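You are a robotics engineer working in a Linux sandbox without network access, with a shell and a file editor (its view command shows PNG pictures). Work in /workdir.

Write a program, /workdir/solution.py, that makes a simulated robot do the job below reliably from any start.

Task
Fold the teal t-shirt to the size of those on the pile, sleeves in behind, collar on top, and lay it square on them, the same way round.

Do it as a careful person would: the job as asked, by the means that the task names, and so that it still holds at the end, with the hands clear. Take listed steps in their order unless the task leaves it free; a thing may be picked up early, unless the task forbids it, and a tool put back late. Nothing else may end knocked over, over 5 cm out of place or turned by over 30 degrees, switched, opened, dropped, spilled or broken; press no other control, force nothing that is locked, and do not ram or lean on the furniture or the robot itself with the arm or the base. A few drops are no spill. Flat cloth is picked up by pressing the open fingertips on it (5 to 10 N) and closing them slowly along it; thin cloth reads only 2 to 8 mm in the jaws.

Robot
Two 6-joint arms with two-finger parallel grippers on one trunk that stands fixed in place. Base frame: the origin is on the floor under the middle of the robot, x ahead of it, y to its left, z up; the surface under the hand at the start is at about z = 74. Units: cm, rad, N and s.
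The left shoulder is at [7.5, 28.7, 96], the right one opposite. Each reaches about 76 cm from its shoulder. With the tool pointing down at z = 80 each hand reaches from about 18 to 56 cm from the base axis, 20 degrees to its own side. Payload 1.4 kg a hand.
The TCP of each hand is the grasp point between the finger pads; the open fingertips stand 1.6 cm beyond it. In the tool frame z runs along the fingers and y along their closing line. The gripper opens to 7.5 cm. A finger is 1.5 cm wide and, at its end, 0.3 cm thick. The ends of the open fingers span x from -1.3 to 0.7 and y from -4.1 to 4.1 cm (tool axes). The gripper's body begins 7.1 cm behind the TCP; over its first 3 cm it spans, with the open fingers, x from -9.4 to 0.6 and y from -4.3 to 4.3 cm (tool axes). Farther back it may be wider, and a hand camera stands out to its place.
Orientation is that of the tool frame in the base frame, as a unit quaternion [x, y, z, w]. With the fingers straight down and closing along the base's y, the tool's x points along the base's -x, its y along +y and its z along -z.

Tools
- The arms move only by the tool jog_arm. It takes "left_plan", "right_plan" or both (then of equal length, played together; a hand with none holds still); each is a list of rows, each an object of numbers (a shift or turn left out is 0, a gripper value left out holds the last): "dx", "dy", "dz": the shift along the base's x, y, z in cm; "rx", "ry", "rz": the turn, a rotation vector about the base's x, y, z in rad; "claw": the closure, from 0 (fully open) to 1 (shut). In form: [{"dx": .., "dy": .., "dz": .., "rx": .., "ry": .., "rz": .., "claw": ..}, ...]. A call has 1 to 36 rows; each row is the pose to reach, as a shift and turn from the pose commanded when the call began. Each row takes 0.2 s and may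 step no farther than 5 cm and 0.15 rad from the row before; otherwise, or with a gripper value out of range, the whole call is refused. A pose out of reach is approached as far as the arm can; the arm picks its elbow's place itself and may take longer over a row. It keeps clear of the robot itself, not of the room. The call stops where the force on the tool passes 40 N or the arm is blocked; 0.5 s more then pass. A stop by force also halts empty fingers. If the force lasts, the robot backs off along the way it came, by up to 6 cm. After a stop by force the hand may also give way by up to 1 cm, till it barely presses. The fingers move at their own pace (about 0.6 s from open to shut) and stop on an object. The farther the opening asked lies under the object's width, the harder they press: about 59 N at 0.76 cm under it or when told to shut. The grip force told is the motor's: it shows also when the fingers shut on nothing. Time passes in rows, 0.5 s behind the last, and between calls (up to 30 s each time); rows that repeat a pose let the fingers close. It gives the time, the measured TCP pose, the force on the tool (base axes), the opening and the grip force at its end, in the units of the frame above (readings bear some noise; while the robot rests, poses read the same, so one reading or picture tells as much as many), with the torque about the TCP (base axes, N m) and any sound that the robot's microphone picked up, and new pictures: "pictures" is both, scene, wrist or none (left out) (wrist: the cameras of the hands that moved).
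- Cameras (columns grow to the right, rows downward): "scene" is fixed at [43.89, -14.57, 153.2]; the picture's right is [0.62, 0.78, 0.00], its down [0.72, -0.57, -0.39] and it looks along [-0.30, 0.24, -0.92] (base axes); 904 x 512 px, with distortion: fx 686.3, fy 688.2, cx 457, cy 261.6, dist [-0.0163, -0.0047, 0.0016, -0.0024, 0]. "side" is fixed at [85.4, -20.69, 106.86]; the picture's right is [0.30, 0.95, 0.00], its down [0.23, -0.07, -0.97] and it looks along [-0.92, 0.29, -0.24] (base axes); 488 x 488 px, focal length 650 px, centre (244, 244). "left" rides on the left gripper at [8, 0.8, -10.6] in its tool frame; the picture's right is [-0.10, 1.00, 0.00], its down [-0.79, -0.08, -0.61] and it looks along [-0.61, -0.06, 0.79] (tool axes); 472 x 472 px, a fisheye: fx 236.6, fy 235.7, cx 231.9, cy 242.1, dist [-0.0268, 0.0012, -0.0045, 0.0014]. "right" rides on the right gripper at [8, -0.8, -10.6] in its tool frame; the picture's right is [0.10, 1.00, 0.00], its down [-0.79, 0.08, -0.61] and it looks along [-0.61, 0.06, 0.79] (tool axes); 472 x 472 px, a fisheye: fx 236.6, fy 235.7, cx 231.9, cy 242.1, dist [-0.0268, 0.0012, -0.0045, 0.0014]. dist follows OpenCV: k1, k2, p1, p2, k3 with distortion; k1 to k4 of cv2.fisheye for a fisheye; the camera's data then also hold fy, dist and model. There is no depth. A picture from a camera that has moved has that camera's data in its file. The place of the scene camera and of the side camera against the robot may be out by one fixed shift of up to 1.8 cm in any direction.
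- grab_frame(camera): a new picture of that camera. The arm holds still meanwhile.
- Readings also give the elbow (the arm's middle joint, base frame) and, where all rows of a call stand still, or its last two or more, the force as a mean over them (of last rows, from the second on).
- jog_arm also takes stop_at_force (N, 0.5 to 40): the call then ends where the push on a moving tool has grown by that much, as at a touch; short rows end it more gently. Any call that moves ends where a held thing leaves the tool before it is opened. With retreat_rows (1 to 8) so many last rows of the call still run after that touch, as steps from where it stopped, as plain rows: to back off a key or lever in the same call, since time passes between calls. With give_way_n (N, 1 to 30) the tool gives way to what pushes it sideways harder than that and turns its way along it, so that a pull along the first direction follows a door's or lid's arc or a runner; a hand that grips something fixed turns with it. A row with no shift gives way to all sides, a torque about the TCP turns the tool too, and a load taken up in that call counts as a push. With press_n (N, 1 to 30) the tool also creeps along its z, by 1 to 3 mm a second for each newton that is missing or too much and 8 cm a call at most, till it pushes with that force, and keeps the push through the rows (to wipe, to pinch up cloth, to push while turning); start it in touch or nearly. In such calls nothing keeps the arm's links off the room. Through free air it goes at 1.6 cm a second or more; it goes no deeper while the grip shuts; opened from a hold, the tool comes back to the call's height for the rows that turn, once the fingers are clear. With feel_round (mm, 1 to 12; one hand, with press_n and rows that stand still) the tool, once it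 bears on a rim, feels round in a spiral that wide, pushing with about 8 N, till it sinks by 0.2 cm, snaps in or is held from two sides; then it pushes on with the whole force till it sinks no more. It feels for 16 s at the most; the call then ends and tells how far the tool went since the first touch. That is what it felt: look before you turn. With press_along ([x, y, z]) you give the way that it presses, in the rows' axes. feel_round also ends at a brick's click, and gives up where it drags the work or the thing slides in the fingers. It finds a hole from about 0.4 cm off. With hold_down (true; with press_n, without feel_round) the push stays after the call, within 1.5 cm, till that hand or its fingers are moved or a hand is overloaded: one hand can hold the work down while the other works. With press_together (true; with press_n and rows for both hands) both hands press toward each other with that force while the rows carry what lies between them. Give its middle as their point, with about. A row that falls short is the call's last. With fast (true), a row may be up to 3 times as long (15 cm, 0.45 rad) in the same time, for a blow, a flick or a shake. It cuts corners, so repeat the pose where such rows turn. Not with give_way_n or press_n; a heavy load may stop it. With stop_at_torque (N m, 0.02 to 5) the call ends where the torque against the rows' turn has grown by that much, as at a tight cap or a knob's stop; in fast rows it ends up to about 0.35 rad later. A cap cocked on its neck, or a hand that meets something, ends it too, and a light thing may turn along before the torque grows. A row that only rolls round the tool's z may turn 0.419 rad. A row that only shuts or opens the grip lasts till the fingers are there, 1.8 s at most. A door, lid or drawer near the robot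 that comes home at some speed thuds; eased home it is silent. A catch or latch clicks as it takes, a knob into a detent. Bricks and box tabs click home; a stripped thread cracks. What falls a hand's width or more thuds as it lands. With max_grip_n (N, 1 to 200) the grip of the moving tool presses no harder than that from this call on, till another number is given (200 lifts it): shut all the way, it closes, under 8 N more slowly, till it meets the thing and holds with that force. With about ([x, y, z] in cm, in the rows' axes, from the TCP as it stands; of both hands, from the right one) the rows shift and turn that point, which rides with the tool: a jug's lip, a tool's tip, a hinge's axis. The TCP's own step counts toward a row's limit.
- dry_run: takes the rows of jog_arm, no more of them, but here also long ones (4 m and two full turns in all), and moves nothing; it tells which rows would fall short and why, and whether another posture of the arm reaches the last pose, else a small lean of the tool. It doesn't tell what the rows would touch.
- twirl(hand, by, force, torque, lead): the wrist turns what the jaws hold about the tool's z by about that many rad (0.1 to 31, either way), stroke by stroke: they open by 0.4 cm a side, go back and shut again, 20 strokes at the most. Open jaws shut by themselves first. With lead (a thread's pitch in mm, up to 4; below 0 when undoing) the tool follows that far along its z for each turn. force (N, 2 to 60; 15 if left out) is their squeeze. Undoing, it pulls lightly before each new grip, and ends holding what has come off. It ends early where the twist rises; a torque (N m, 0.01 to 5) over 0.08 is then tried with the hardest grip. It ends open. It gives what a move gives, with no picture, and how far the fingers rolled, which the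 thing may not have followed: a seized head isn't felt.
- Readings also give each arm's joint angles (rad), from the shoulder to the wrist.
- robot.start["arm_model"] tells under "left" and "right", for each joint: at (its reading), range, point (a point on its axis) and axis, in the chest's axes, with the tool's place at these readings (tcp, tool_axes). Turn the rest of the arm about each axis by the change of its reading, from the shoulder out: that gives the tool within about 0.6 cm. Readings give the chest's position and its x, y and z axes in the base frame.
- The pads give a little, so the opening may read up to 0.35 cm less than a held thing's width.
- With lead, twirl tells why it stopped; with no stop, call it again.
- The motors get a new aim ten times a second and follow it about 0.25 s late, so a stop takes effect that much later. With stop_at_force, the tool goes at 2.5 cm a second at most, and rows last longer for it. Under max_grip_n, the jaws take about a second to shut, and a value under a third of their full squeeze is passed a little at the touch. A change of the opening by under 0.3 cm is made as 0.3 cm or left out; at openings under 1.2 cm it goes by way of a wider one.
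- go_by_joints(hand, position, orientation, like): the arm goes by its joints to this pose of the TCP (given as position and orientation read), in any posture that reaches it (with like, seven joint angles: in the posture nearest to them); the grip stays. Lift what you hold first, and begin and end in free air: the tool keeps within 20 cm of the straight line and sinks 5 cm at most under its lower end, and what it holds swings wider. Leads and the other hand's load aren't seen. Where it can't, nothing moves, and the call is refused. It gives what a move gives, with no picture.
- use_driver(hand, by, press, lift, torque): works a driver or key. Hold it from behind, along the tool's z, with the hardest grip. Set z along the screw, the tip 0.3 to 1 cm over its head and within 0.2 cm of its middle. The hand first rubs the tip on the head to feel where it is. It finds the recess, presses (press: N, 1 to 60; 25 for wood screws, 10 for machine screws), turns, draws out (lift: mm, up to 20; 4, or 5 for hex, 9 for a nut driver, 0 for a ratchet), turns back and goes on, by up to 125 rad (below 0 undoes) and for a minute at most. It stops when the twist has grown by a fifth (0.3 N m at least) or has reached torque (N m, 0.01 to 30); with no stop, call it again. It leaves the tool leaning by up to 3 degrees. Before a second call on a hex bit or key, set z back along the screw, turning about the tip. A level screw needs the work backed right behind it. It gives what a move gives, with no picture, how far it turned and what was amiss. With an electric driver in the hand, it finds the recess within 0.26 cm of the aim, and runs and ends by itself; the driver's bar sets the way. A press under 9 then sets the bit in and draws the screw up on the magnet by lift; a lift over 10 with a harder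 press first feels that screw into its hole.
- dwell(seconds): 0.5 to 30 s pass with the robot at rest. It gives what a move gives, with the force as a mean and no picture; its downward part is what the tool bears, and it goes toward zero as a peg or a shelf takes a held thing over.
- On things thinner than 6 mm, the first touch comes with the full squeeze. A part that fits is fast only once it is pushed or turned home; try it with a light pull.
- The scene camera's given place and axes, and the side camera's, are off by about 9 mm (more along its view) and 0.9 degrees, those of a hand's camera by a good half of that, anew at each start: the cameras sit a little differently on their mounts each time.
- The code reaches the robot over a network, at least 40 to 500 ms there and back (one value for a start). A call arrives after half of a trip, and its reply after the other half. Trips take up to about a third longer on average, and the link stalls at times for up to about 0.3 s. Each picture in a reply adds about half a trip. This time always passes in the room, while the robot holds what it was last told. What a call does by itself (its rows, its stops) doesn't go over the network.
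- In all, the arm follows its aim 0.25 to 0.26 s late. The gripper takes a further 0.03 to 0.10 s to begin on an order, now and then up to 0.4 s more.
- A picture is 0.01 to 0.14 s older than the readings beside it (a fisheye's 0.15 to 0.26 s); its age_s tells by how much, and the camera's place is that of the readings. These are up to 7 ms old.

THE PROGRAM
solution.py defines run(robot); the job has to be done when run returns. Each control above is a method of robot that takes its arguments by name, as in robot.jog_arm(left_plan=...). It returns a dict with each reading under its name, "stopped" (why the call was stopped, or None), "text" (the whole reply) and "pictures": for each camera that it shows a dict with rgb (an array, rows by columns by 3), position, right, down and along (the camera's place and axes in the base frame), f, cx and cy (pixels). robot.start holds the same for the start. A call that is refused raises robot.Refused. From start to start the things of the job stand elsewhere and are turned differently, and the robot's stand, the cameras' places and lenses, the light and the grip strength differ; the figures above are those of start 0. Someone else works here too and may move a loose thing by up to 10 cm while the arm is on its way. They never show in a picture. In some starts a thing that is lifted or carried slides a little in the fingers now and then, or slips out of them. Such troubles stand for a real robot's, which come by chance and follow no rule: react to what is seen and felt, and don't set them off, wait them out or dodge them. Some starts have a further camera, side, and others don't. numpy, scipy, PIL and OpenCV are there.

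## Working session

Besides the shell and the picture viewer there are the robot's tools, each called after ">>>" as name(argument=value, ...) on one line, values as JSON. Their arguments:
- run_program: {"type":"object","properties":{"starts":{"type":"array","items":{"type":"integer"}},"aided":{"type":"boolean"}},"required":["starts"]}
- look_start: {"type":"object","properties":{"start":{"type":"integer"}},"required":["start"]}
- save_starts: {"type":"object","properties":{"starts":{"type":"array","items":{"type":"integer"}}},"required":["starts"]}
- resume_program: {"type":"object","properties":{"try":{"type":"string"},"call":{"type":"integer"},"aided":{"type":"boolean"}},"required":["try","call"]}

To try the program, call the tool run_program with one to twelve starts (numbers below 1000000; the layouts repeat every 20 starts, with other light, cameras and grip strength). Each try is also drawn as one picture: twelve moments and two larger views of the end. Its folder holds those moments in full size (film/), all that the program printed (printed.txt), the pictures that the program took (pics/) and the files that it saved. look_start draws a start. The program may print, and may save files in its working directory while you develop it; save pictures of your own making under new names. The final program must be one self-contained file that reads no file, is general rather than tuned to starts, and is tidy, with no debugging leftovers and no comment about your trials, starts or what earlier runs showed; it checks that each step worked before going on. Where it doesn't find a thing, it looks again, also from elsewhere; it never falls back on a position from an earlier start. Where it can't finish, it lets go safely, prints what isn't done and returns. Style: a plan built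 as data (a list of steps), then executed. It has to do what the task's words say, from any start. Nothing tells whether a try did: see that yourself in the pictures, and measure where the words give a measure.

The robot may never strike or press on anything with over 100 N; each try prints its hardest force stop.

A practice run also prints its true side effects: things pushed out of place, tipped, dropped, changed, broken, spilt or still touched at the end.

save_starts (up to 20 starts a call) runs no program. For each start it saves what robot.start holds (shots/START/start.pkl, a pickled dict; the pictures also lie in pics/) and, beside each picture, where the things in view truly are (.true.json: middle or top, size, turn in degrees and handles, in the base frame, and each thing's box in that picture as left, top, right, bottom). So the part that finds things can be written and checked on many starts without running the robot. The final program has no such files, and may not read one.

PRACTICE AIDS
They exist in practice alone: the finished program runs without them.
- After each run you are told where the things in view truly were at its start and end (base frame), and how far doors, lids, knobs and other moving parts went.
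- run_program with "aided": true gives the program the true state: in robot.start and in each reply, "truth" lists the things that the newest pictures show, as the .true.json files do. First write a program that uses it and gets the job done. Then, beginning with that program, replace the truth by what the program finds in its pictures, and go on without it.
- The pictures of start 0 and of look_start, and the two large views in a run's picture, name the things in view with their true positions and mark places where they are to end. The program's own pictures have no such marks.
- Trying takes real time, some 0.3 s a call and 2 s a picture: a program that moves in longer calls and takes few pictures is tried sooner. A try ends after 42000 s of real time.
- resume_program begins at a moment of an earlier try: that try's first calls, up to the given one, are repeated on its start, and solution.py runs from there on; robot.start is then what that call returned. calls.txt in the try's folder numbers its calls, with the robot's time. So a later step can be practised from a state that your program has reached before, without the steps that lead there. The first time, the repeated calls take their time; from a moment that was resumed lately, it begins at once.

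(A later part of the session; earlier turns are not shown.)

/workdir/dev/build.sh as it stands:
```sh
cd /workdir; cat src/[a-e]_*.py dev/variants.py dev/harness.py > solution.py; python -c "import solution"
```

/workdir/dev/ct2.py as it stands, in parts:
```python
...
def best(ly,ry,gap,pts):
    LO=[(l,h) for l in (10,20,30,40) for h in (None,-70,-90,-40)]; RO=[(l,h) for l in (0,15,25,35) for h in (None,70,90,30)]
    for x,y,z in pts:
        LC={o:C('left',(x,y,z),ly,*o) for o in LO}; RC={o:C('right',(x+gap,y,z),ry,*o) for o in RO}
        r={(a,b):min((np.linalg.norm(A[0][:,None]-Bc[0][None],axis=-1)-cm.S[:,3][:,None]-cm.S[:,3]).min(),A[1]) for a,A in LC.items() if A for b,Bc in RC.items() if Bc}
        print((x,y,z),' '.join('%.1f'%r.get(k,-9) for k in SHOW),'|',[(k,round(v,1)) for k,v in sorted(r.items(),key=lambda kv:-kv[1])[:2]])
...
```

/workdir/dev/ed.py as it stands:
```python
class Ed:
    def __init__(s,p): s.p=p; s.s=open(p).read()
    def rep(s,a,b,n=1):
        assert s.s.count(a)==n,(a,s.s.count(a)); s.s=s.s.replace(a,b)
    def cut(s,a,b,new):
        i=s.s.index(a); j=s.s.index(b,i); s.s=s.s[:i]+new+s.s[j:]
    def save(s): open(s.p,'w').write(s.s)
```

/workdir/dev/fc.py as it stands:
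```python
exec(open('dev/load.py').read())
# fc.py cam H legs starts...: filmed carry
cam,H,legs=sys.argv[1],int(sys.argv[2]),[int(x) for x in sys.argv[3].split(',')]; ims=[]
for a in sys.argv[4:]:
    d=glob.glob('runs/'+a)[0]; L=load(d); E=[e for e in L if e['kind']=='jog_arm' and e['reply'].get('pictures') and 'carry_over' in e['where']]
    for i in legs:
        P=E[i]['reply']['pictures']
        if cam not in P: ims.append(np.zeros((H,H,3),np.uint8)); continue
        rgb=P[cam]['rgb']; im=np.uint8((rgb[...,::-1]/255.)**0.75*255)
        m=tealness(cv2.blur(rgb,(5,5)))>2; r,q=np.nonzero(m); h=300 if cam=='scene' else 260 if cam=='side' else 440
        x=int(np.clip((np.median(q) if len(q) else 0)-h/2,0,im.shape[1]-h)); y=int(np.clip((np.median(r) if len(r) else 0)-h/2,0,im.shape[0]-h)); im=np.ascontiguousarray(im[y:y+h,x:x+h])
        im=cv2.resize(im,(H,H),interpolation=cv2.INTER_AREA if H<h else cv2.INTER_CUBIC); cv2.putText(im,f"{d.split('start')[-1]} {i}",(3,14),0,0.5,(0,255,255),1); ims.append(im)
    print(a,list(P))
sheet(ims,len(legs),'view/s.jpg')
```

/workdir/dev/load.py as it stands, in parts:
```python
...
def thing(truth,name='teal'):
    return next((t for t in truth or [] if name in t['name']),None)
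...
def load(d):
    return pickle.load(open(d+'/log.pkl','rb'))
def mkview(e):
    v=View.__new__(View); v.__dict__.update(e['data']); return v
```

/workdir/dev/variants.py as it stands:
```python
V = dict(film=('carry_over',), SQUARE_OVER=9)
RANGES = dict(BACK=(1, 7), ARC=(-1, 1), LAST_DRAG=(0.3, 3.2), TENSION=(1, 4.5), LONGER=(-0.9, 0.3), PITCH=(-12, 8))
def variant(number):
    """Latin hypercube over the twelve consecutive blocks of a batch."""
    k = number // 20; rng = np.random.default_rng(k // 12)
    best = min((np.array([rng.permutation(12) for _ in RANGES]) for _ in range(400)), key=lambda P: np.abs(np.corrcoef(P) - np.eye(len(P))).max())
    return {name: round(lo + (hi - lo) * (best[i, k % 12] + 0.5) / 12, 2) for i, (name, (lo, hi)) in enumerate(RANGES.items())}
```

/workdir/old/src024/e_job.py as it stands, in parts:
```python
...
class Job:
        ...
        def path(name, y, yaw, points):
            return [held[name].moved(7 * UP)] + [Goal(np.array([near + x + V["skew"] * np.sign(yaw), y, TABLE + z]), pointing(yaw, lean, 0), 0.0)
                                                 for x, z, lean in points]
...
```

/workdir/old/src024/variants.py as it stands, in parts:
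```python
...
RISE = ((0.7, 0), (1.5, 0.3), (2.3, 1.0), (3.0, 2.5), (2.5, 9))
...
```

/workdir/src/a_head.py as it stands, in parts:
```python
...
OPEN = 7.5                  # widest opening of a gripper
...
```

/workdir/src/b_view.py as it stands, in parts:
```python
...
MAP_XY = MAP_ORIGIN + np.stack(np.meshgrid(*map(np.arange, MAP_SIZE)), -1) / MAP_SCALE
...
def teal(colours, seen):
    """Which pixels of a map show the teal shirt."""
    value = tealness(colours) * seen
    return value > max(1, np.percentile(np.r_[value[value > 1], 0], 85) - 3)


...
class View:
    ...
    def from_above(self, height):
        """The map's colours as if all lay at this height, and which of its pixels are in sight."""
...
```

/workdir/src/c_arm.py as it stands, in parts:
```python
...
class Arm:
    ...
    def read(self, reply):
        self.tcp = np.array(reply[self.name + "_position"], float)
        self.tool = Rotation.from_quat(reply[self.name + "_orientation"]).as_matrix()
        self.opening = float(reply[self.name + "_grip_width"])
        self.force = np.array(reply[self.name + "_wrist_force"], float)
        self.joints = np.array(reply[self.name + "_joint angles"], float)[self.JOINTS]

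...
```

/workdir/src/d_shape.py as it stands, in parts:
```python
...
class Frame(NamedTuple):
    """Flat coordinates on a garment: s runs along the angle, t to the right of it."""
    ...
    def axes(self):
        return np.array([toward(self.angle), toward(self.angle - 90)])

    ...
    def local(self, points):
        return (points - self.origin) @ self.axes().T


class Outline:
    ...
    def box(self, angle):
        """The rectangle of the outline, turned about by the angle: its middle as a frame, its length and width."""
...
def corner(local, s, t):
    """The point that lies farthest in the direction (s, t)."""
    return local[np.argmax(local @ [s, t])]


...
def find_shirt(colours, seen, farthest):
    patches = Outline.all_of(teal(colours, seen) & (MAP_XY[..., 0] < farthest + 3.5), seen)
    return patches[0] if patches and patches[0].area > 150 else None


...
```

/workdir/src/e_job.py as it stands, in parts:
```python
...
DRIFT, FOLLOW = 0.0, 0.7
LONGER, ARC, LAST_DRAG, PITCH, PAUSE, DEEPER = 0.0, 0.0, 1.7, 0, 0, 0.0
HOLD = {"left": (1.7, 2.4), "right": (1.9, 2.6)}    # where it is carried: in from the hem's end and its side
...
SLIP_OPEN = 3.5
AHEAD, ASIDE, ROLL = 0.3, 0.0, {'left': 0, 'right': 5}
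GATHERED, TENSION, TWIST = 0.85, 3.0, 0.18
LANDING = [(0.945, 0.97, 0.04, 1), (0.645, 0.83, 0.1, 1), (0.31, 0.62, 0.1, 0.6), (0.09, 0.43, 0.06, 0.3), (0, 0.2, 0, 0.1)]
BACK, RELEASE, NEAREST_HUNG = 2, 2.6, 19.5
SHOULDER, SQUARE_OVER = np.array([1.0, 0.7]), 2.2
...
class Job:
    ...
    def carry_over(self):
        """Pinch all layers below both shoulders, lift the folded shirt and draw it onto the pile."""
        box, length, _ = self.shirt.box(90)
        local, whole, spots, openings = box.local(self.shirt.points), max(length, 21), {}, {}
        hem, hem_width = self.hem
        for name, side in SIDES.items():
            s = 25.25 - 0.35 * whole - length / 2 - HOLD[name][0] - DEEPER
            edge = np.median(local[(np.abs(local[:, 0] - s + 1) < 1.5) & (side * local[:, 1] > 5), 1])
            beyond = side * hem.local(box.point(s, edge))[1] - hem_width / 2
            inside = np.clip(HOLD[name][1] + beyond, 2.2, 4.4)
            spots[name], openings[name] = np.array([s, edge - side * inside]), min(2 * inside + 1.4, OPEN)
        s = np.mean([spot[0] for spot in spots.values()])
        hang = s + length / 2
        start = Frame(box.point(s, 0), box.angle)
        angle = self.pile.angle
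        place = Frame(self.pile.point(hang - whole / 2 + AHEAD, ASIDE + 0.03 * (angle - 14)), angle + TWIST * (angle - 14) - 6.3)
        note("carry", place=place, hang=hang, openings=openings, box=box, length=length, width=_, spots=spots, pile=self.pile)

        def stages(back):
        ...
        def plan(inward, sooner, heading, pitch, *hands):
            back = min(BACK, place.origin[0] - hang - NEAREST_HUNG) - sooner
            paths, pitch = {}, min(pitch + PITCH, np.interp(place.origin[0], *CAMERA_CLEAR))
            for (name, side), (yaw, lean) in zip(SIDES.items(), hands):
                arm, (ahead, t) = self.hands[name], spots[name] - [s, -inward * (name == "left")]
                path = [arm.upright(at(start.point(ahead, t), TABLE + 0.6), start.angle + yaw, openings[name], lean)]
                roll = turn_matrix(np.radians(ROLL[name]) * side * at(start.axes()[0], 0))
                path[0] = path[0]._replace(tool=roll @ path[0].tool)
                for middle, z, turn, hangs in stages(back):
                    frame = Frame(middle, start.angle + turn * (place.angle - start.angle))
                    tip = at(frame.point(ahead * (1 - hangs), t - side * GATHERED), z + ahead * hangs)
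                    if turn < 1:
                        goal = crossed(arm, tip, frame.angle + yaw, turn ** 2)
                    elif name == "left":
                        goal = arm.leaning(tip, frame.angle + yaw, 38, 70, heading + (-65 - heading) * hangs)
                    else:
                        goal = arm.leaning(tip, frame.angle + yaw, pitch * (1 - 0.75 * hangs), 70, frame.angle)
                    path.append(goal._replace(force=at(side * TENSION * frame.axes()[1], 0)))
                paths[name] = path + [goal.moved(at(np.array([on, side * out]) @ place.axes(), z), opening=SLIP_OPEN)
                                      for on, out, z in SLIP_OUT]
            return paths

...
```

View /workdir/runs/035_start6215/film.png

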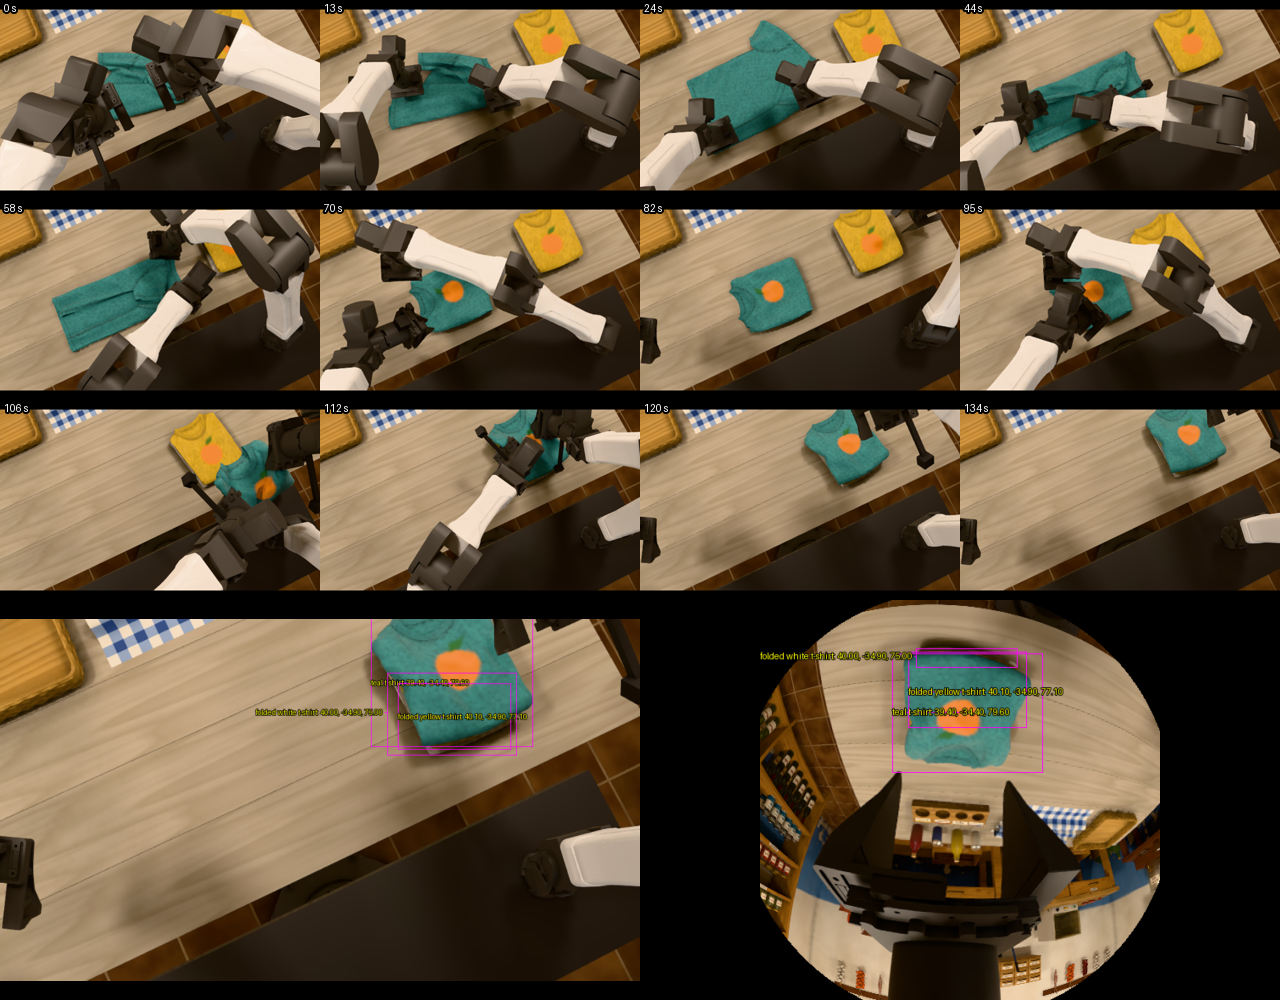

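```bash
cd /workdir; grep -n "SLIP_OUT =" old/src03*/e_job.py; cat > dev/ql.py <<'E'
exec(open('dev/load.py').read())
# ql.py RUNS: quality measures on the pile and on the table
def shade(e,z,ang):
    col,seen=mkview(e).from_above(z); o=find_shirt(col,seen,99)
    if o is None: return [np.nan]*5
    m=teal(col,seen)&o.mask; box,l,w=o.box(ang); loc=box.local(MAP_XY)
    inner=(cv2.erode(np.uint8(m),np.ones((9,9)))>0)&(loc[...,0]<l/2-6.5)&(loc[...,0]>-l/2+2.5)
    g=np.log(col[...,1].astype(np.float32)+col[...,2]+5); W=inner.astype(np.float32)
    bl=lambda s: cv2.GaussianBlur(g*W,(0,0),s)/(cv2.GaussianBlur(W,(0,0),s)+1e-6)
    r=(bl(1.6)-bl(9))[inner]; s,t=box.local(o.points).T
    ws=[np.ptp(t[np.abs(s-p)<0.5]) for p in np.arange(-l/2+3,l/2-3.5,1)]
    return [100*r.std(),o.area/(l*w),l,w,max(ws)-min(ws)]
def row(d):
    L=load(d); I=[i for i,e in enumerate(L) if e['kind']=='view' and 'check_on_pile' in e['where']]; K=[i for i,e in enumerate(L) if e.get('tag')=='carry']
    if not I or not K: return None
    J=[i for i,e in enumerate(L[:K[0]]) if e['kind']=='view' and ('check_halved' in e['where'])]
    trs=[x['reply'].get('truth') for x in L[:I[0]] if 'reply' in x]; t=next(thing(tr) for tr in trs[::-1] if thing(tr)); y=next(thing(tr,'yellow t') for tr in trs[::-1] if thing(tr,'yellow t'))
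    F=Frame(np.array(y['centre'][:2]),y['yaw']+90); c=F.local(np.array(t['corners'])[:,:2]); S=((1,-1),(1,1),(-1,1),(-1,-1))
    e=np.array([corner(c,a,b) for a,b in S])-np.array(S)*[11.45,9.45]; nk=F.local(np.array(t['neck'][:2]))-[11.45,0]
    v=next(x for x in L if x.get('tag')=='variant'); C=L[K[0]]
    q=dict(zip(('rough','fill','l','w','waist'),shade(L[I[0]],80.2,F.angle))); q['rough0']=shade(L[J[-1]],76,90)[0]
    q.update(h=t['top_z']-78.2,worst=np.abs(e).max(),nks=nk[0],nkt=nk[1],ms=e[:,0].mean(),mt=e[:,1].mean(),shear=np.degrees((e[2:,1].mean()-e[:2,1].mean())/20.5),turn=np.degrees((e[1:3,0].mean()-e[[0,3],0].mean())/19),len=22.9+e[:2,0].mean()-e[2:,0].mean(),wf=18.9+e[1,1]-e[0,1],LR=(e[0,0]-e[3,0])-(e[1,0]-e[2,0]))
    x={k:v[k] for k in v if k.isupper() and k!='SQUARE_OVER'}; x.update(ang=F.angle,px=F.origin[0],len0=C['length'])
    return int(d.split('start')[-1]),q,x
if __name__=='__main__':
    R=[r for run in sys.argv[1:] for d in sorted(glob.glob(f'runs/{run}_*'),key=lambda d:int(d.split('start')[-1])) if os.path.exists(d+'/log.pkl') and (r:=row(d))]
    print('     ',' '.join('%5s'%k[:5] for k in R[0][1]),'|',' '.join('%5s'%k[:5] for k in R[-1][2]))
    for n,q,x in R[-12:]: print(n,'',' '.join('%5.1f'%v if k!='fill' else '%5.2f'%v for k,v in q.items()),'|',' '.join('%5.1f'%v for v in x.values()))
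    Q=np.array([list(q.values()) for _,q,_ in R]); print('mean ',' '.join('%5.1f'%v for v in np.nanmean(Q,0))); print('sd   ',' '.join('%5.1f'%v for v in np.nanstd(Q,0)))
    for k in R[-1][2]:
        ok=[i for i,r in enumerate(R) if k in r[2]]; X=np.array([R[i][2][k] for i in ok])
        if X.std()>0: print('%-5s'%k[:5],' '.join('%5.1f'%c if abs(c:=np.corrcoef(X,Q[ok,j])[0,1])>0.35 else '     ' for j in range(Q.shape[1])))
E
python dev/ql.py 035; python dev/ql.py 034 | head -15;  python dev/ql.py 033 | head -15 | tail -2
```

```text
old/src030/e_job.py:41:SLIP_OUT = [(0, 0.5, 0), (0.2, 1.5, 0), (0.5, 2.5, 0.5), (0.5, 2.8, 9)]
old/src031/e_job.py:43:SLIP_OUT = [(0, 0.5, 0), (0.2, 1.5, 0), (0.5, 2.5, 0.5), (0.5, 2.8, 9)]
old/src032/e_job.py:44:SLIP_OUT = [(0, 0.5, 0), (0.2, 1.5, 0), (0.5, 2.5, 0.5), (0.5, 2.8, 9)]
old/src033/e_job.py:45:SLIP_OUT = [(0, 0.5, 0), (0.2, 1.5, 0), (0.5, 2.5, 0.5), (0.5, 2.8, 9)]
old/src034/e_job.py:44:SLIP_OUT = [(0.6, 2.2, 0), (0.9, 3.2, 0), (1.2, 4.2, 0.5), (1.2, 4.5, 9)]
      rough  fill     l     w waist rough     h worst   nks   nkt    ms    mt shear  turn   len    wf    LR |  BACK   ARC LAST_ TENSI LONGE PITCH   ang    px  len0
6000    4.5  0.95  20.5  19.4   2.0   3.2   4.0   1.9  -0.1  -1.3   0.4  -0.3   4.8   2.6  20.2  20.5  -1.5 |   2.2   0.1   1.6   2.0  -0.7   7.2  20.0  45.1  22.7
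6021    8.6  0.92  20.9  20.1   3.3   3.6   4.2   3.2  -0.7  -2.2  -0.2  -1.5   3.8  -2.0  19.8  21.0  -3.2 |   3.8   0.6   3.1   3.2  -0.3  -6.2   7.0  36.3  23.4
6042    5.0  0.90  20.5  19.2   3.8   4.6   4.2   3.8  -0.1  -1.1   1.0  -0.4   1.4  -3.5  19.4  20.3  -1.8 |   5.2   0.4   2.4   2.6  -0.8  -4.5  15.0  40.4  23.4
6064    2.8  0.94  20.4  19.9   2.0   4.1   4.3   2.2  -0.7   1.6  -0.0   0.6  -0.3  -1.0  19.8  20.4   1.9 |   1.2   0.8   2.6   1.7  -0.6  -9.5   8.0  37.1  22.6
6085    3.4  0.94  21.4  18.5   1.0   3.7   4.2   2.2  -0.8  -0.6  -0.3  -0.6   2.5   1.0  20.0  19.3  -1.3 |   5.8  -0.8   1.1   2.3  -0.2 -11.2  -2.0  36.0  23.0
6106    4.7  0.94  20.8  19.2   2.7   3.8   4.1   3.3  -4.1   1.4  -0.4   0.2  -1.2  -1.5  18.1  19.7  -3.5 |   6.8  -0.2   2.8   1.4   0.2   5.5  20.0  43.0  24.5
6128   11.0  0.91  20.7  19.2   2.1   3.8   4.7   2.8  -0.3  -2.1   0.8  -0.3  12.2   3.4  19.6  19.6  -1.7 |   3.2   0.9   1.4   3.5   0.1   2.2  11.0  39.3  23.5
6149    3.4  0.95  21.2  19.1   2.4   3.8   4.7   2.3   0.0  -0.2   0.4   0.4   3.3   2.6  20.0  20.7   0.4 |   4.2  -0.4   2.1   4.1  -0.5  -7.8  24.0  44.8  23.8
6170    3.2  0.91  21.1  19.0   3.9   3.0   4.4   2.1  -0.3   1.4   0.2   0.6  -0.7  -3.1  20.1  19.9   0.1 |   2.8   0.2   0.7   2.9   0.1  -1.2  19.0  41.6  23.5
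6192    4.9  0.93  20.7  19.5   3.6   3.4   4.1   2.7   0.0  -0.9   0.7  -0.5   4.0   1.0  19.5  20.3  -1.9 |   1.8  -0.9   1.9   4.3  -0.1  -2.8   6.0  39.6  23.5
6215    2.9  0.94  20.9  19.1   2.8   3.5   3.9   2.1  -0.3  -0.3   0.1  -0.7   2.5   0.8  19.9  19.3  -2.1 |   4.8  -0.6   0.9   1.1  -0.8   0.5   8.0  39.9  23.1
6237    5.3  0.93  20.7  18.4   3.6   3.4   4.2   2.6   0.4   0.2   0.9   0.0   2.2   0.1  20.4  19.1  -1.6 |   6.2  -0.1   0.4   3.8  -0.1   3.8  11.0  36.9  23.8
mean    5.0   0.9  20.8  19.2   2.8   3.7   4.2   2.6  -0.6  -0.3   0.3  -0.2   2.9   0.0  19.7  20.0  -1.4
sd      2.4   0.0   0.3   0.5   0.9   0.4   0.2   0.6   1.1   1.2   0.5   0.6   3.4   2.2   0.5   0.6   1.4
BACK                     -0.6                     0.4  -0.4                                      -0.6  -0.5
ARC     0.5  -0.5  -0.5   0.4               0.4                                                            
LAST_                     0.7         0.5         0.6  -0.5                                -0.6   0.7      
TENSI   0.4                                 0.5         0.5  -0.4   0.6         0.4                        
LONGE   0.4                                            -0.4                                                
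PITCH              -0.4              -0.4                                                              -0.5
ang                                                                       0.5                              
px                                                                        0.4                              
len0                            0.4               0.5  -0.5                                -0.6        -0.5
      rough  fill     l     w waist rough     h worst   nks   nkt    ms    mt shear  turn   len    wf    LR | TENSI GATHE   ang    px  len0
5607   11.0  0.90  20.6  18.7   2.5   2.9   5.1   3.1  -3.7  -0.9   0.2  -0.6  10.3   1.1  18.3  17.6  -3.0 |   4.0  31.1  24.1
5627   10.9  0.92  20.3  18.4   3.1   2.8   5.8   3.9  -0.6   1.2   0.9   0.7   8.0   3.1  18.8  16.9   1.3 |   2.0   0.9   2.0  31.3  23.8
5643    6.2  0.91  20.4  20.8   3.4   3.3   4.2   2.3   0.2  -1.3   0.3   0.0   7.1   2.8  19.7  21.1  -1.1 |  32.0  50.1  23.5
5660    2.7  0.95  21.3  19.3   1.8   4.3   4.0   2.0   0.0  -0.5  -0.0   0.1   7.0   3.9  20.7  20.1  -0.9 |   2.0   0.9  21.0  45.1  23.8
5682    6.9  0.94  21.1  19.9   1.8   4.6   4.2   2.1  -0.1  -1.2  -0.1   0.3   7.1   3.7  20.2  20.5  -0.1 |  17.0  40.5  23.2
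5704    3.1  0.94  21.3  19.0   1.9   2.8   4.0   2.3  -0.4  -0.1  -0.6   0.5   5.6   1.9  20.5  20.0  -0.8 |   2.0   0.9   8.0  36.9  23.9
5729    3.5  0.94  20.6  19.5   1.1   4.1   4.4   2.7   0.3  -0.9   0.7  -0.2   4.9   1.7  19.6  20.9   0.3 |  25.0  44.7  22.8
5750    3.5  0.95  21.2  19.4   1.7   3.5   4.2   2.1  -0.3  -0.1  -0.2   0.5   6.2   4.2  20.6  20.2  -0.4 |   2.0   0.9  19.0  41.5  23.2
5771   10.4  0.92  20.9  18.8   3.6   3.1   4.3   2.6  -0.3   0.7   0.3   0.4   6.0   3.0  20.0  18.1  -3.5 |  23.0  44.4  24.1
5793    3.7  0.80  21.2  17.8  11.3   3.4   4.3   2.3  -1.2   4.0   0.5   0.8   2.8   6.0  21.5  16.2   0.2 |   2.0   0.9  20.0  44.0  23.9
5814    3.4  0.96  21.1  18.6   1.0   3.7   4.0   2.3  -0.9  -0.4   0.2   0.0   8.7   7.1  21.5  17.3  -1.1 |  21.0  40.6  24.2
5838    7.2  0.91  21.6  18.8   3.2   3.5   4.4   2.3  -0.3  -2.0   0.1  -0.2   6.5   5.8  20.3  18.1  -0.5 |   2.0   0.9  15.0  41.2  24.3
mean    6.0   0.9  21.0  19.1   3.0   3.5   4.4   2.5  -0.6  -0.1   0.2   0.2   6.7   3.7  20.1  18.9  -0.8
sd      3.1   0.0   0.4   0.8   2.6   0.6   0.5   0.5   1.0   1.5   0.4   0.4   1.8   1.8   0.9   1.6   1.3
mean    5.2   0.9  20.7  19.1   2.6   3.1   4.3   2.7  -0.8   0.8   0.3  -0.1   1.2  -1.4  20.2  18.6  -2.1
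sd      2.3   0.0   0.4   0.5   0.9   0.8   0.3   0.9   1.3   1.2   0.4   0.7   2.8   1.7   0.8   1.6   1.2
```

```bash
cd /workdir; python dev/fc.py left 320 2,3,4,5 '035*6064' '035*6128' '035*6237' >/dev/null; cp view/s.jpg view/s1.jpg;  python dev/fc.py right 320 2,3,4,5 '035*6064' '035*6128' '035*6237' > /dev/null
```

```text
(no output)
```

View /workdir/view/s1.jpg

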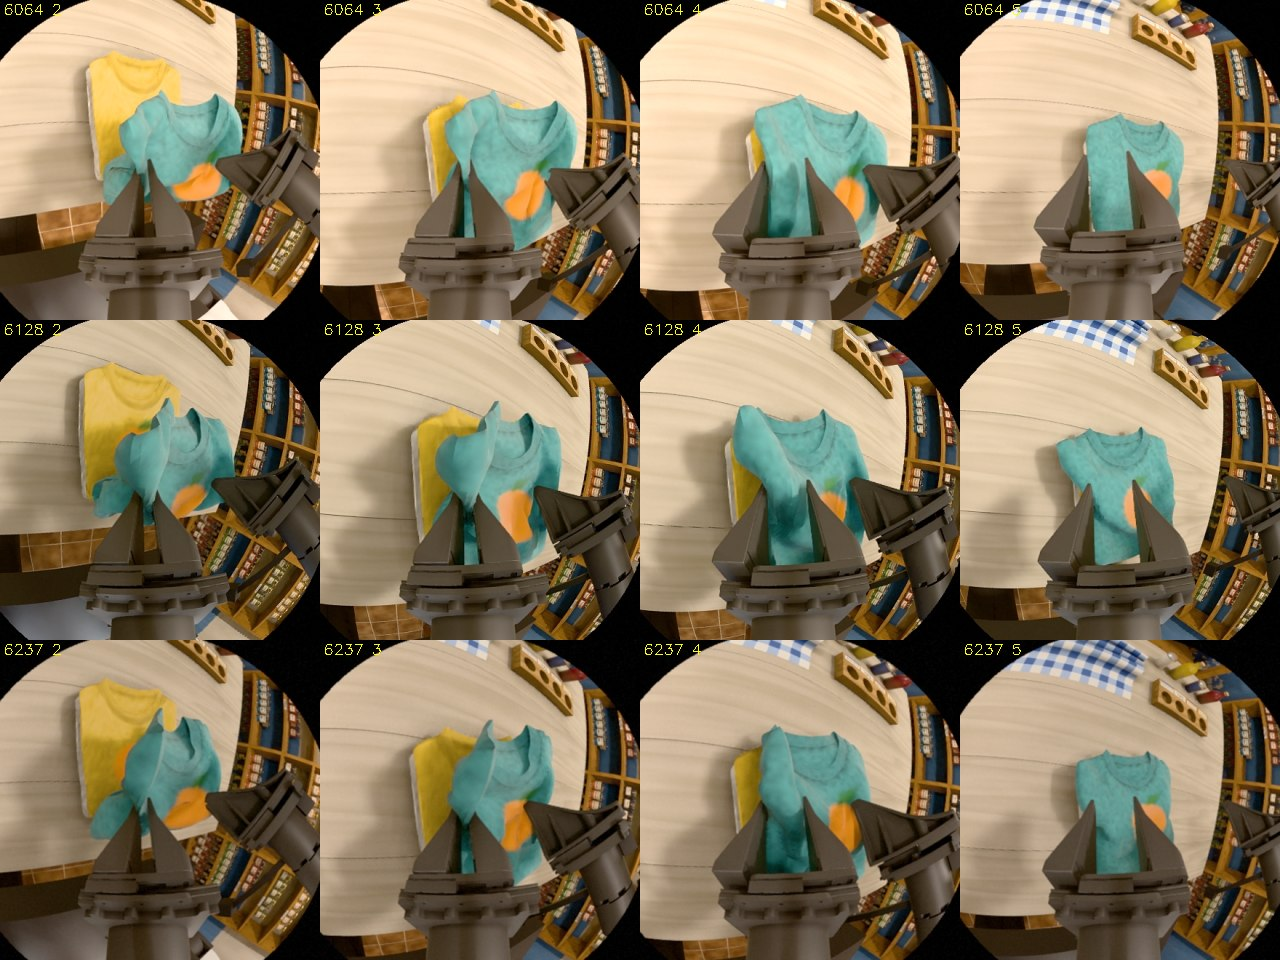

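View /workdir/view/s.jpg

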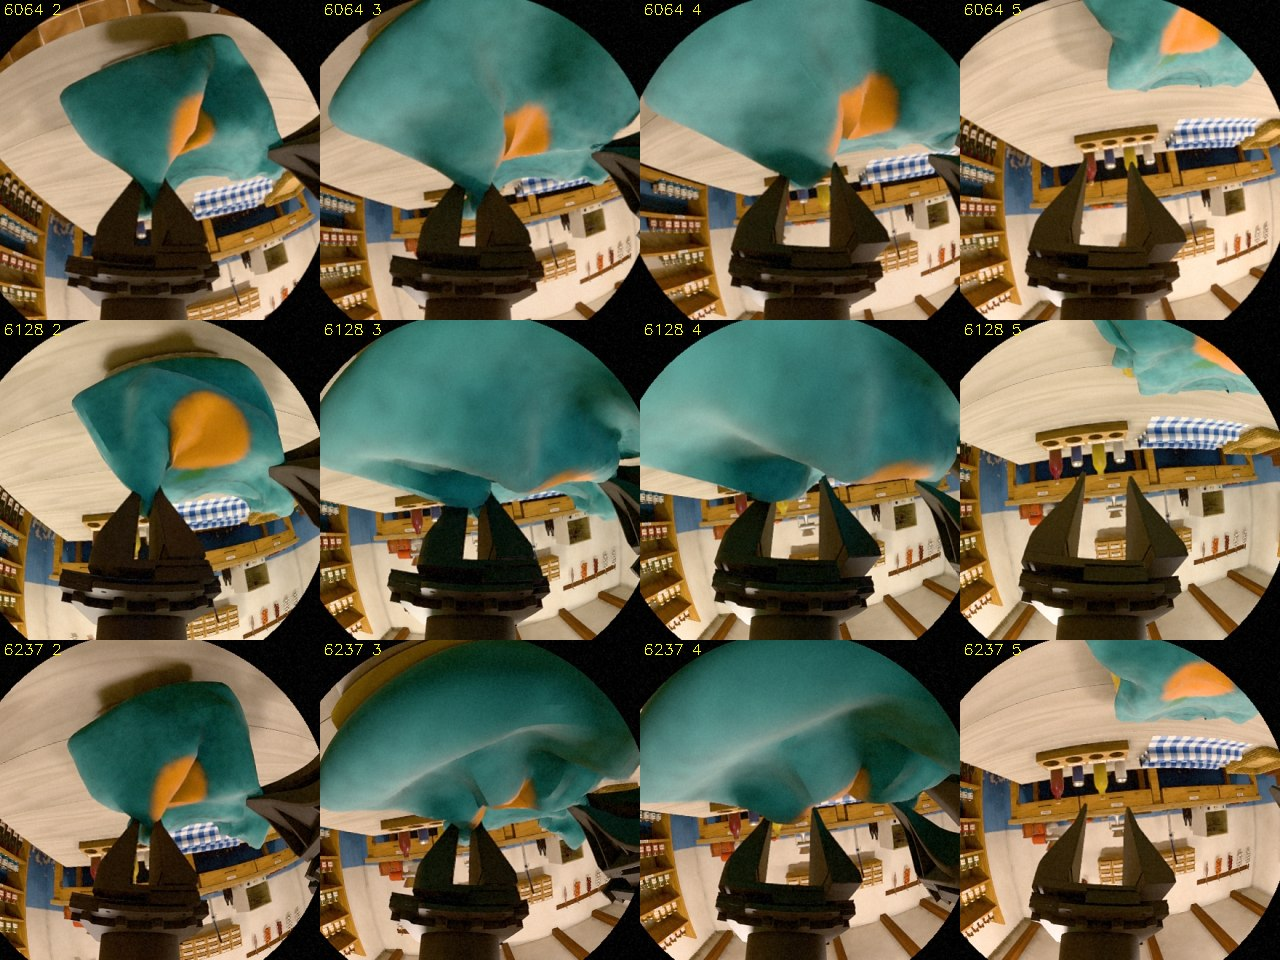

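```bash
cd /workdir; python - <<'E'
exec(open('dev/ed.py').read())
e=Ed('src/e_job.py')
e.rep("LONGER, ARC, LAST_DRAG, PITCH, PAUSE, DEEPER = 0.0, 0.0, 1.7, 0, 0, 0.0","LONGER, ARC, LAST_DRAG, PITCH, DEEPER, RISE, SIDE, EXTRA = -0.7, -0.5, 1.0, -14, 0.0, 0.2, 0.0, 1.4")
e.rep("BACK, RELEASE, NEAREST_HUNG = 2,","BACK, RELEASE, NEAREST_HUNG = 4,")
e.rep("AHEAD, ASIDE, ROLL = 0.3,","AHEAD, ASIDE, ROLL = 0.0,")
e.rep("inside = np.clip(HOLD[name][1] + beyond, 2.2, 4.4)","inside = np.clip(HOLD[name][1] + SIDE + beyond, 2.2, 4.4)")
e.rep("min(2 * inside + 1.4, OPEN)","min(2 * inside + EXTRA, OPEN)")
e.rep("@ place.axes(), z), opening=SLIP_OPEN)","@ place.axes(), z + RISE * out), opening=SLIP_OPEN)")
e.save()
e=Ed('dev/variants.py')
e.cut("RANGES = ","def variant","RANGES = dict(PITCH=(-28, -8), RISE=(0, 0.45), TENSION=(0, 2.5), SIDE=(-0.8, 0.1), EXTRA=(0, 1.4), GATHERED=(0.3, 1.1))\n")
e.rep("round(lo + (hi - lo) * (best[i, k % 12] + 0.5) / 12, 2)","round(float(lo + (hi - lo) * (best[i, k % 12] + 0.5) / 12), 2)")
e.save()
E
sh dev/build.sh; python dev/fake.py 6240 300; python - <<'E'
import numpy as np
exec(open('/workdir/dev/variants.py').read())
print([6240+20*k+l for k,l in enumerate([3,7,11,13,14,16,18,19,1,2,8,12])])
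E
```

```text
The shirt lies folded on the pile.
9] w=7.5 g=0
  # miss {'left': [0.04, 0.01, -0.0], 'right': [0.26, -0.0, 0.02]}
56 grab_frame check_on_pile/look_on_pile/look_at_shirt/survey/view t=104.1 real=9 stop=None
  # placed {'beneath': [[0.99, -0.01], -2.0], 'overhang': [[0.23, -1.03], [-1.8, -0.86]], 'ways': [[2.5, -0.27], [1.72, 1.55]]}

[6243, 6267, 6291, 6313, 6334, 6356, 6378, 6399, 6401, 6422, 6448, 6472]
```

>>> run_program(starts=[6243,6267,6291,6313,6334,6356,6378,6399,6401,6422,6448,6472], aided=true)

```text
start 6243: the program ran to its end; ended at 152 s after 75 calls; force stops 0; side effects: none; picture: runs/036_start6243/film.png
truly, at the start (base frame, cm): teal t-shirt middle [42.8, 2.5, 75.2], its own corners (two of the hem, then the upper outer ends) [[45.0, 20.9, 75.1], [41.5, 16.9, 74.2], [55.3, 11.0, 74.8], [47.0, -6.3, 74.6]], the middle of its top edge [49.2, -14.0, 74.2], 46% lying open; folded yellow t-shirt middle [48.0, -37.9, 77.1], turned -122.0 degrees; folded white t-shirt middle [47.8, -37.1, 75.0], turned -124.0 degrees
truly, at the end (base frame, cm): teal t-shirt middle [47.2, -37.1, 79.6], its own corners (two of the hem, then the upper outer ends) [[55.2, -35.8, 79.3], [50.7, -41.5, 78.9], [52.5, -37.5, 78.7], [48.6, -38.6, 79.3]], the middle of its top edge [57.5, -42.3, 78.3], 30% lying open; folded yellow t-shirt middle [48.7, -36.9, 77.1], turned -121.0 degrees; folded white t-shirt middle [48.6, -36.0, 75.0], turned -123.0 degrees; wooden cruet stand middle [73.6, -34.0, 75.3], turned 90.0 degrees
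The shirt lies folded on the pile.

start 6267: the program ran to its end; ended at 168 s after 74 calls; force stops 0; side effects: none; picture: runs/036_start6267/film.png
truly, at the start (base frame, cm): teal t-shirt middle [30.7, -2.2, 75.2], its own corners (two of the hem, then the upper outer ends) [[36.2, 15.5, 75.1], [32.0, 12.2, 74.2], [44.5, 3.9, 74.9], [33.3, -11.6, 74.6]], the middle of its top edge [34.0, -19.6, 74.2], 47% lying open; folded yellow t-shirt middle [32.5, -40.8, 77.1], turned -71.0 degrees; folded white t-shirt middle [32.3, -40.3, 75.0], turned -74.0 degrees
truly, at the end (base frame, cm): teal t-shirt middle [30.9, -40.1, 79.5], its own corners (two of the hem, then the upper outer ends) [[36.6, -33.2, 79.0], [37.0, -41.8, 79.1], [35.6, -47.6, 80.3], [32.2, -38.7, 78.7]], the middle of its top edge [42.5, -37.8, 78.3], 32% lying open; folded white t-shirt middle [32.2, -39.5, 75.0], turned -76.0 degrees; bread basket middle [69.0, 34.0, 76.0], turned 90.0 degrees
The shirt lies folded on the pile.

start 6291: the program ran to its end; ended at 178 s after 79 calls; force stops 0; side effects: none; picture: runs/036_start6291/film.png
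truly, at the start (base frame, cm): teal t-shirt middle [36.6, -11.9, 75.2], its own corners (two of the hem, then the upper outer ends) [[40.3, 6.3, 75.1], [36.5, 2.6, 74.2], [49.8, -4.5, 74.9], [40.1, -21.0, 74.6]], the middle of its top edge [41.6, -28.9, 74.2], 47% lying open; folded yellow t-shirt middle [50.4, -49.9, 77.1], turned -87.0 degrees; folded white t-shirt middle [50.5, -49.5, 75.0], turned -89.0 degrees
truly, at the end (base frame, cm): teal t-shirt middle [49.4, -48.7, 79.5], its own corners (two of the hem, then the upper outer ends) [[54.7, -43.5, 79.5], [55.6, -53.1, 79.0], [52.5, -44.9, 79.9], [50.5, -48.8, 79.4]], the middle of its top edge [61.3, -47.5, 78.3], 30% lying open; folded yellow t-shirt middle [51.0, -48.2, 77.1], turned -87.0 degrees; folded white t-shirt middle [51.2, -48.1, 75.0], turned -89.0 degrees
The shirt lies folded on the pile.

start 6313: the program ran to its end; ended at 146 s after 68 calls; force stops 0; side effects: none; picture: runs/036_start6313/film.png
truly, at the start (base frame, cm): teal t-shirt middle [47.9, -3.9, 75.2], its own corners (two of the hem, then the upper outer ends) [[57.4, 12.0, 75.1], [52.6, 9.8, 74.2], [62.8, -1.2, 74.9], [48.2, -13.7, 74.6]], the middle of its top edge [47.0, -21.6, 74.2], 47% lying open; folded yellow t-shirt middle [45.6, -40.3, 77.1], turned -91.0 degrees; folded white t-shirt middle [45.4, -40.1, 75.0], turned -93.0 degrees
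truly, at the end (base frame, cm): teal t-shirt middle [44.1, -39.6, 79.5], its own corners (two of the hem, then the upper outer ends) [[48.1, -34.7, 79.1], [49.7, -42.7, 79.1], [49.1, -35.1, 78.8], [47.5, -41.0, 79.3]], the middle of its top edge [56.8, -40.3, 78.3], 31% lying open; folded yellow t-shirt middle [45.9, -38.8, 77.1], turned -89.0 degrees; folded white t-shirt middle [46.0, -38.7, 75.0], turned -89.0 degrees
The shirt lies folded on the pile.

start 6334: the program ran to its end; ended at 149 s after 88 calls; force stops 0; side effects: none; picture: runs/036_start6334/film.png
truly, at the start (base frame, cm): teal t-shirt middle [31.9, 2.0, 75.2], its own corners (two of the hem, then the upper outer ends) [[37.0, 19.8, 75.1], [33.0, 16.5, 74.2], [45.6, 8.4, 74.8], [34.6, -7.4, 74.6]], the middle of its top edge [35.5, -15.3, 74.2], 47% lying open; folded yellow t-shirt middle [42.6, -34.2, 77.1], turned -68.0 degrees; folded white t-shirt middle [42.4, -33.8, 75.0], turned -71.0 degrees
truly, at the end (base frame, cm): teal t-shirt middle [40.7, -34.0, 79.6], its own corners (two of the hem, then the upper outer ends) [[44.0, -26.9, 79.2], [45.9, -35.9, 79.0], [44.0, -29.3, 78.7], [42.5, -33.2, 79.1]], the middle of its top edge [51.7, -29.1, 78.3], 30% lying open; folded yellow t-shirt middle [42.0, -32.8, 77.1], turned -69.0 degrees; folded white t-shirt middle [42.0, -33.0, 75.0], turned -70.0 degrees; wooden cruet stand middle [68.6, -29.0, 75.3], turned 90.0 degrees
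The shirt lies folded on the pile.

start 6356: the program ran to its end; ended at 145 s after 73 calls; force stops 0; side effects: none; picture: runs/036_start6356/film.png
truly, at the start (base frame, cm): teal t-shirt middle [31.4, 3.2, 75.2], its own corners (two of the hem, then the upper outer ends) [[38.2, 20.4, 75.1], [33.8, 17.5, 74.2], [45.7, 8.2, 74.8], [33.2, -6.4, 74.6]], the middle of its top edge [33.4, -14.4, 74.2], 47% lying open; folded yellow t-shirt middle [38.2, -41.2, 77.1], turned -76.0 degrees; folded white t-shirt middle [38.0, -40.3, 75.0], turned -78.0 degrees; bread basket middle [69.0, 34.0, 76.0], turned 90.0 degrees; checked napkin middle [68.9, -0.5, 75.3], its own corners [[83.1, 14.2, 74.0], [57.3, 17.0, 74.0], [58.0, -17.0, 74.0], [74.2, -18.6, 74.0]], 65% lying open; wooden cruet stand middle [63.6, -34.0, 75.3], turned 90.0 degrees
truly, at the end (base frame, cm): teal t-shirt middle [37.5, -39.5, 79.9], its own corners (two of the hem, then the upper outer ends) [[43.6, -33.3, 79.9], [42.0, -42.8, 78.9], [38.7, -46.5, 81.3], [40.7, -33.1, 79.8]], the middle of its top edge [48.2, -37.0, 78.3], 27% lying open; folded yellow t-shirt middle [38.3, -39.3, 77.1], turned -77.0 degrees; folded white t-shirt middle [38.3, -38.8, 75.0], turned -78.0 degrees; bread basket middle [69.0, 34.0, 76.0], turned 90.0 degrees; wooden cruet stand middle [63.6, -34.0, 75.3], turned 90.0 degrees
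The shirt lies folded on the pile.

start 6378: the program ran to its end; ended at 146 s after 70 calls; force stops 0; side effects: none; picture: runs/036_start6378/film.png
truly, at the start (base frame, cm): teal t-shirt middle [46.9, 3.5, 75.2], its own corners (two of the hem, then the upper outer ends) [[50.9, 21.6, 75.1], [47.0, 18.0, 74.2], [60.2, 10.7, 74.8], [50.2, -5.7, 74.6]], the middle of its top edge [51.6, -13.6, 74.2], 47% lying open; folded yellow t-shirt middle [41.9, -34.5, 77.1], turned -84.0 degrees; folded white t-shirt middle [41.9, -33.8, 75.0], turned -86.0 degrees
truly, at the end (base frame, cm): teal t-shirt middle [40.5, -33.1, 79.8], its own corners (two of the hem, then the upper outer ends) [[45.8, -28.1, 79.3], [44.1, -38.2, 78.9], [46.1, -29.8, 78.9], [43.1, -33.8, 79.2]], the middle of its top edge [51.2, -32.3, 78.4], 29% lying open; folded yellow t-shirt middle [41.6, -33.1, 77.1], turned -86.0 degrees; folded white t-shirt middle [41.7, -32.6, 75.0], turned -86.0 degrees
The shirt lies folded on the pile.

start 6399: the program ran to its end; ended at 155 s after 74 calls; force stops 0; side effects: none; picture: runs/036_start6399/film.png
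truly, at the start (base frame, cm): teal t-shirt middle [36.5, 5.4, 75.2], its own corners (two of the hem, then the upper outer ends) [[45.9, 21.4, 75.1], [41.1, 19.2, 74.2], [51.4, 8.2, 74.8], [36.9, -4.4, 74.6]], the middle of its top edge [35.7, -12.3, 74.2], 47% lying open; folded yellow t-shirt middle [40.2, -39.7, 77.1], turned -112.0 degrees; folded white t-shirt middle [40.0, -38.9, 75.0], turned -114.0 degrees
truly, at the end (base frame, cm): teal t-shirt middle [38.2, -38.7, 79.4], its own corners (two of the hem, then the upper outer ends) [[26.3, -39.0, 74.2], [42.3, -44.5, 78.7], [38.6, -39.8, 78.8], [41.8, -35.2, 78.3]], the middle of its top edge [50.9, -42.6, 78.3], 35% lying open; folded yellow t-shirt middle [41.2, -38.1, 77.1], turned -113.0 degrees; folded white t-shirt middle [40.9, -37.7, 75.0], turned -115.0 degrees; wooden cruet stand middle [68.6, -34.0, 75.3], turned 90.0 degrees
Not done: square the shoulders (the shirt's edges are off the pile's).

start 6401: the program ran to its end; ended at 151 s after 68 calls; force stops 0; side effects: none; picture: runs/036_start6401/film.png
truly, at the start (base frame, cm): teal t-shirt middle [35.4, 1.2, 75.2], its own corners (two of the hem, then the upper outer ends) [[38.2, 19.5, 75.1], [34.6, 15.7, 74.2], [48.2, 9.2, 74.9], [39.3, -7.7, 74.6]], the middle of its top edge [41.2, -15.5, 74.2], 47% lying open; folded yellow t-shirt middle [37.7, -45.8, 77.1], turned -79.0 degrees; folded white t-shirt middle [37.7, -44.8, 75.0], turned -81.0 degrees
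truly, at the end (base frame, cm): teal t-shirt middle [35.3, -45.1, 79.6], its own corners (two of the hem, then the upper outer ends) [[40.9, -40.3, 79.1], [40.0, -48.3, 79.0], [39.8, -42.0, 78.8], [36.3, -44.4, 79.4]], the middle of its top edge [46.5, -43.4, 78.3], 29% lying open; folded yellow t-shirt middle [37.5, -44.7, 77.1], turned -87.0 degrees; folded white t-shirt middle [37.6, -44.5, 75.0], turned -87.0 degrees
The shirt lies folded on the pile.

start 6422: the program ran to its end; ended at 157 s after 68 calls; force stops 0; side effects: none; picture: runs/036_start6422/film.png
truly, at the start (base frame, cm): teal t-shirt middle [46.5, -1.5, 75.2], its own corners (two of the hem, then the upper outer ends) [[50.9, 16.5, 75.1], [46.9, 13.0, 74.2], [59.9, 5.4, 74.8], [49.7, -10.7, 74.6]], the middle of its top edge [50.9, -18.7, 74.2], 47% lying open; folded yellow t-shirt middle [42.2, -40.6, 77.1], turned -84.0 degrees; folded white t-shirt middle [42.2, -39.9, 75.0], turned -87.0 degrees
truly, at the end (base frame, cm): teal t-shirt middle [40.7, -39.6, 79.5], its own corners (two of the hem, then the upper outer ends) [[47.5, -35.5, 79.2], [47.0, -45.0, 79.4], [44.5, -36.8, 79.6], [42.4, -39.9, 79.9]], the middle of its top edge [52.0, -38.5, 78.4], 30% lying open; folded yellow t-shirt middle [41.9, -39.9, 77.1], turned -85.0 degrees; folded white t-shirt middle [42.2, -39.4, 75.0], turned -87.0 degrees
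The shirt lies folded on the pile.

start 6448: the program ran to its end; ended at 164 s after 79 calls; force stops 0; side effects: none; picture: runs/036_start6448/film.png
truly, at the start (base frame, cm): teal t-shirt middle [42.7, -8.5, 75.2], its own corners (two of the hem, then the upper outer ends) [[49.6, 8.7, 75.1], [45.2, 5.8, 74.2], [57.0, -3.6, 74.8], [44.5, -18.1, 74.6]], the middle of its top edge [44.6, -26.1, 74.2], 47% lying open; folded yellow t-shirt middle [38.4, -49.8, 77.1], turned -105.0 degrees; folded white t-shirt middle [38.2, -49.6, 75.0], turned -107.0 degrees
truly, at the end (base frame, cm): teal t-shirt middle [36.0, -49.2, 79.4], its own corners (two of the hem, then the upper outer ends) [[21.9, -49.9, 74.2], [40.6, -52.9, 79.2], [37.3, -49.5, 78.3], [38.9, -44.7, 78.2]], the middle of its top edge [48.3, -53.7, 78.3], 35% lying open; folded yellow t-shirt middle [38.9, -48.7, 77.1], turned -107.0 degrees; folded white t-shirt middle [38.7, -48.9, 75.0], turned -108.0 degrees
Not done: square the shoulders (the shirt's edges are off the pile's).

start 6472: the program ran to its end; ended at 157 s after 72 calls; force stops 0; side effects: none; picture: runs/036_start6472/film.png
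truly, at the start (base frame, cm): teal t-shirt middle [30.5, -2.2, 75.2], its own corners (two of the hem, then the upper outer ends) [[37.9, 14.8, 75.1], [33.4, 12.0, 74.2], [44.9, 2.4, 74.9], [32.0, -11.8, 74.6]], the middle of its top edge [31.9, -19.9, 74.2], 47% lying open; folded yellow t-shirt middle [38.1, -39.6, 77.1], turned -104.0 degrees; folded white t-shirt middle [38.0, -39.4, 75.0], turned -106.0 degrees
truly, at the end (base frame, cm): teal t-shirt middle [37.6, -37.9, 79.4], its own corners (two of the hem, then the upper outer ends) [[46.1, -35.0, 79.0], [41.4, -44.4, 79.2], [42.7, -36.4, 78.6], [39.0, -39.3, 79.4]], the middle of its top edge [48.9, -41.5, 78.3], 32% lying open; folded yellow t-shirt middle [38.7, -38.0, 77.1], turned -105.0 degrees; folded white t-shirt middle [38.4, -38.3, 75.0], turned -105.0 degrees
The shirt lies folded on the pile.
```

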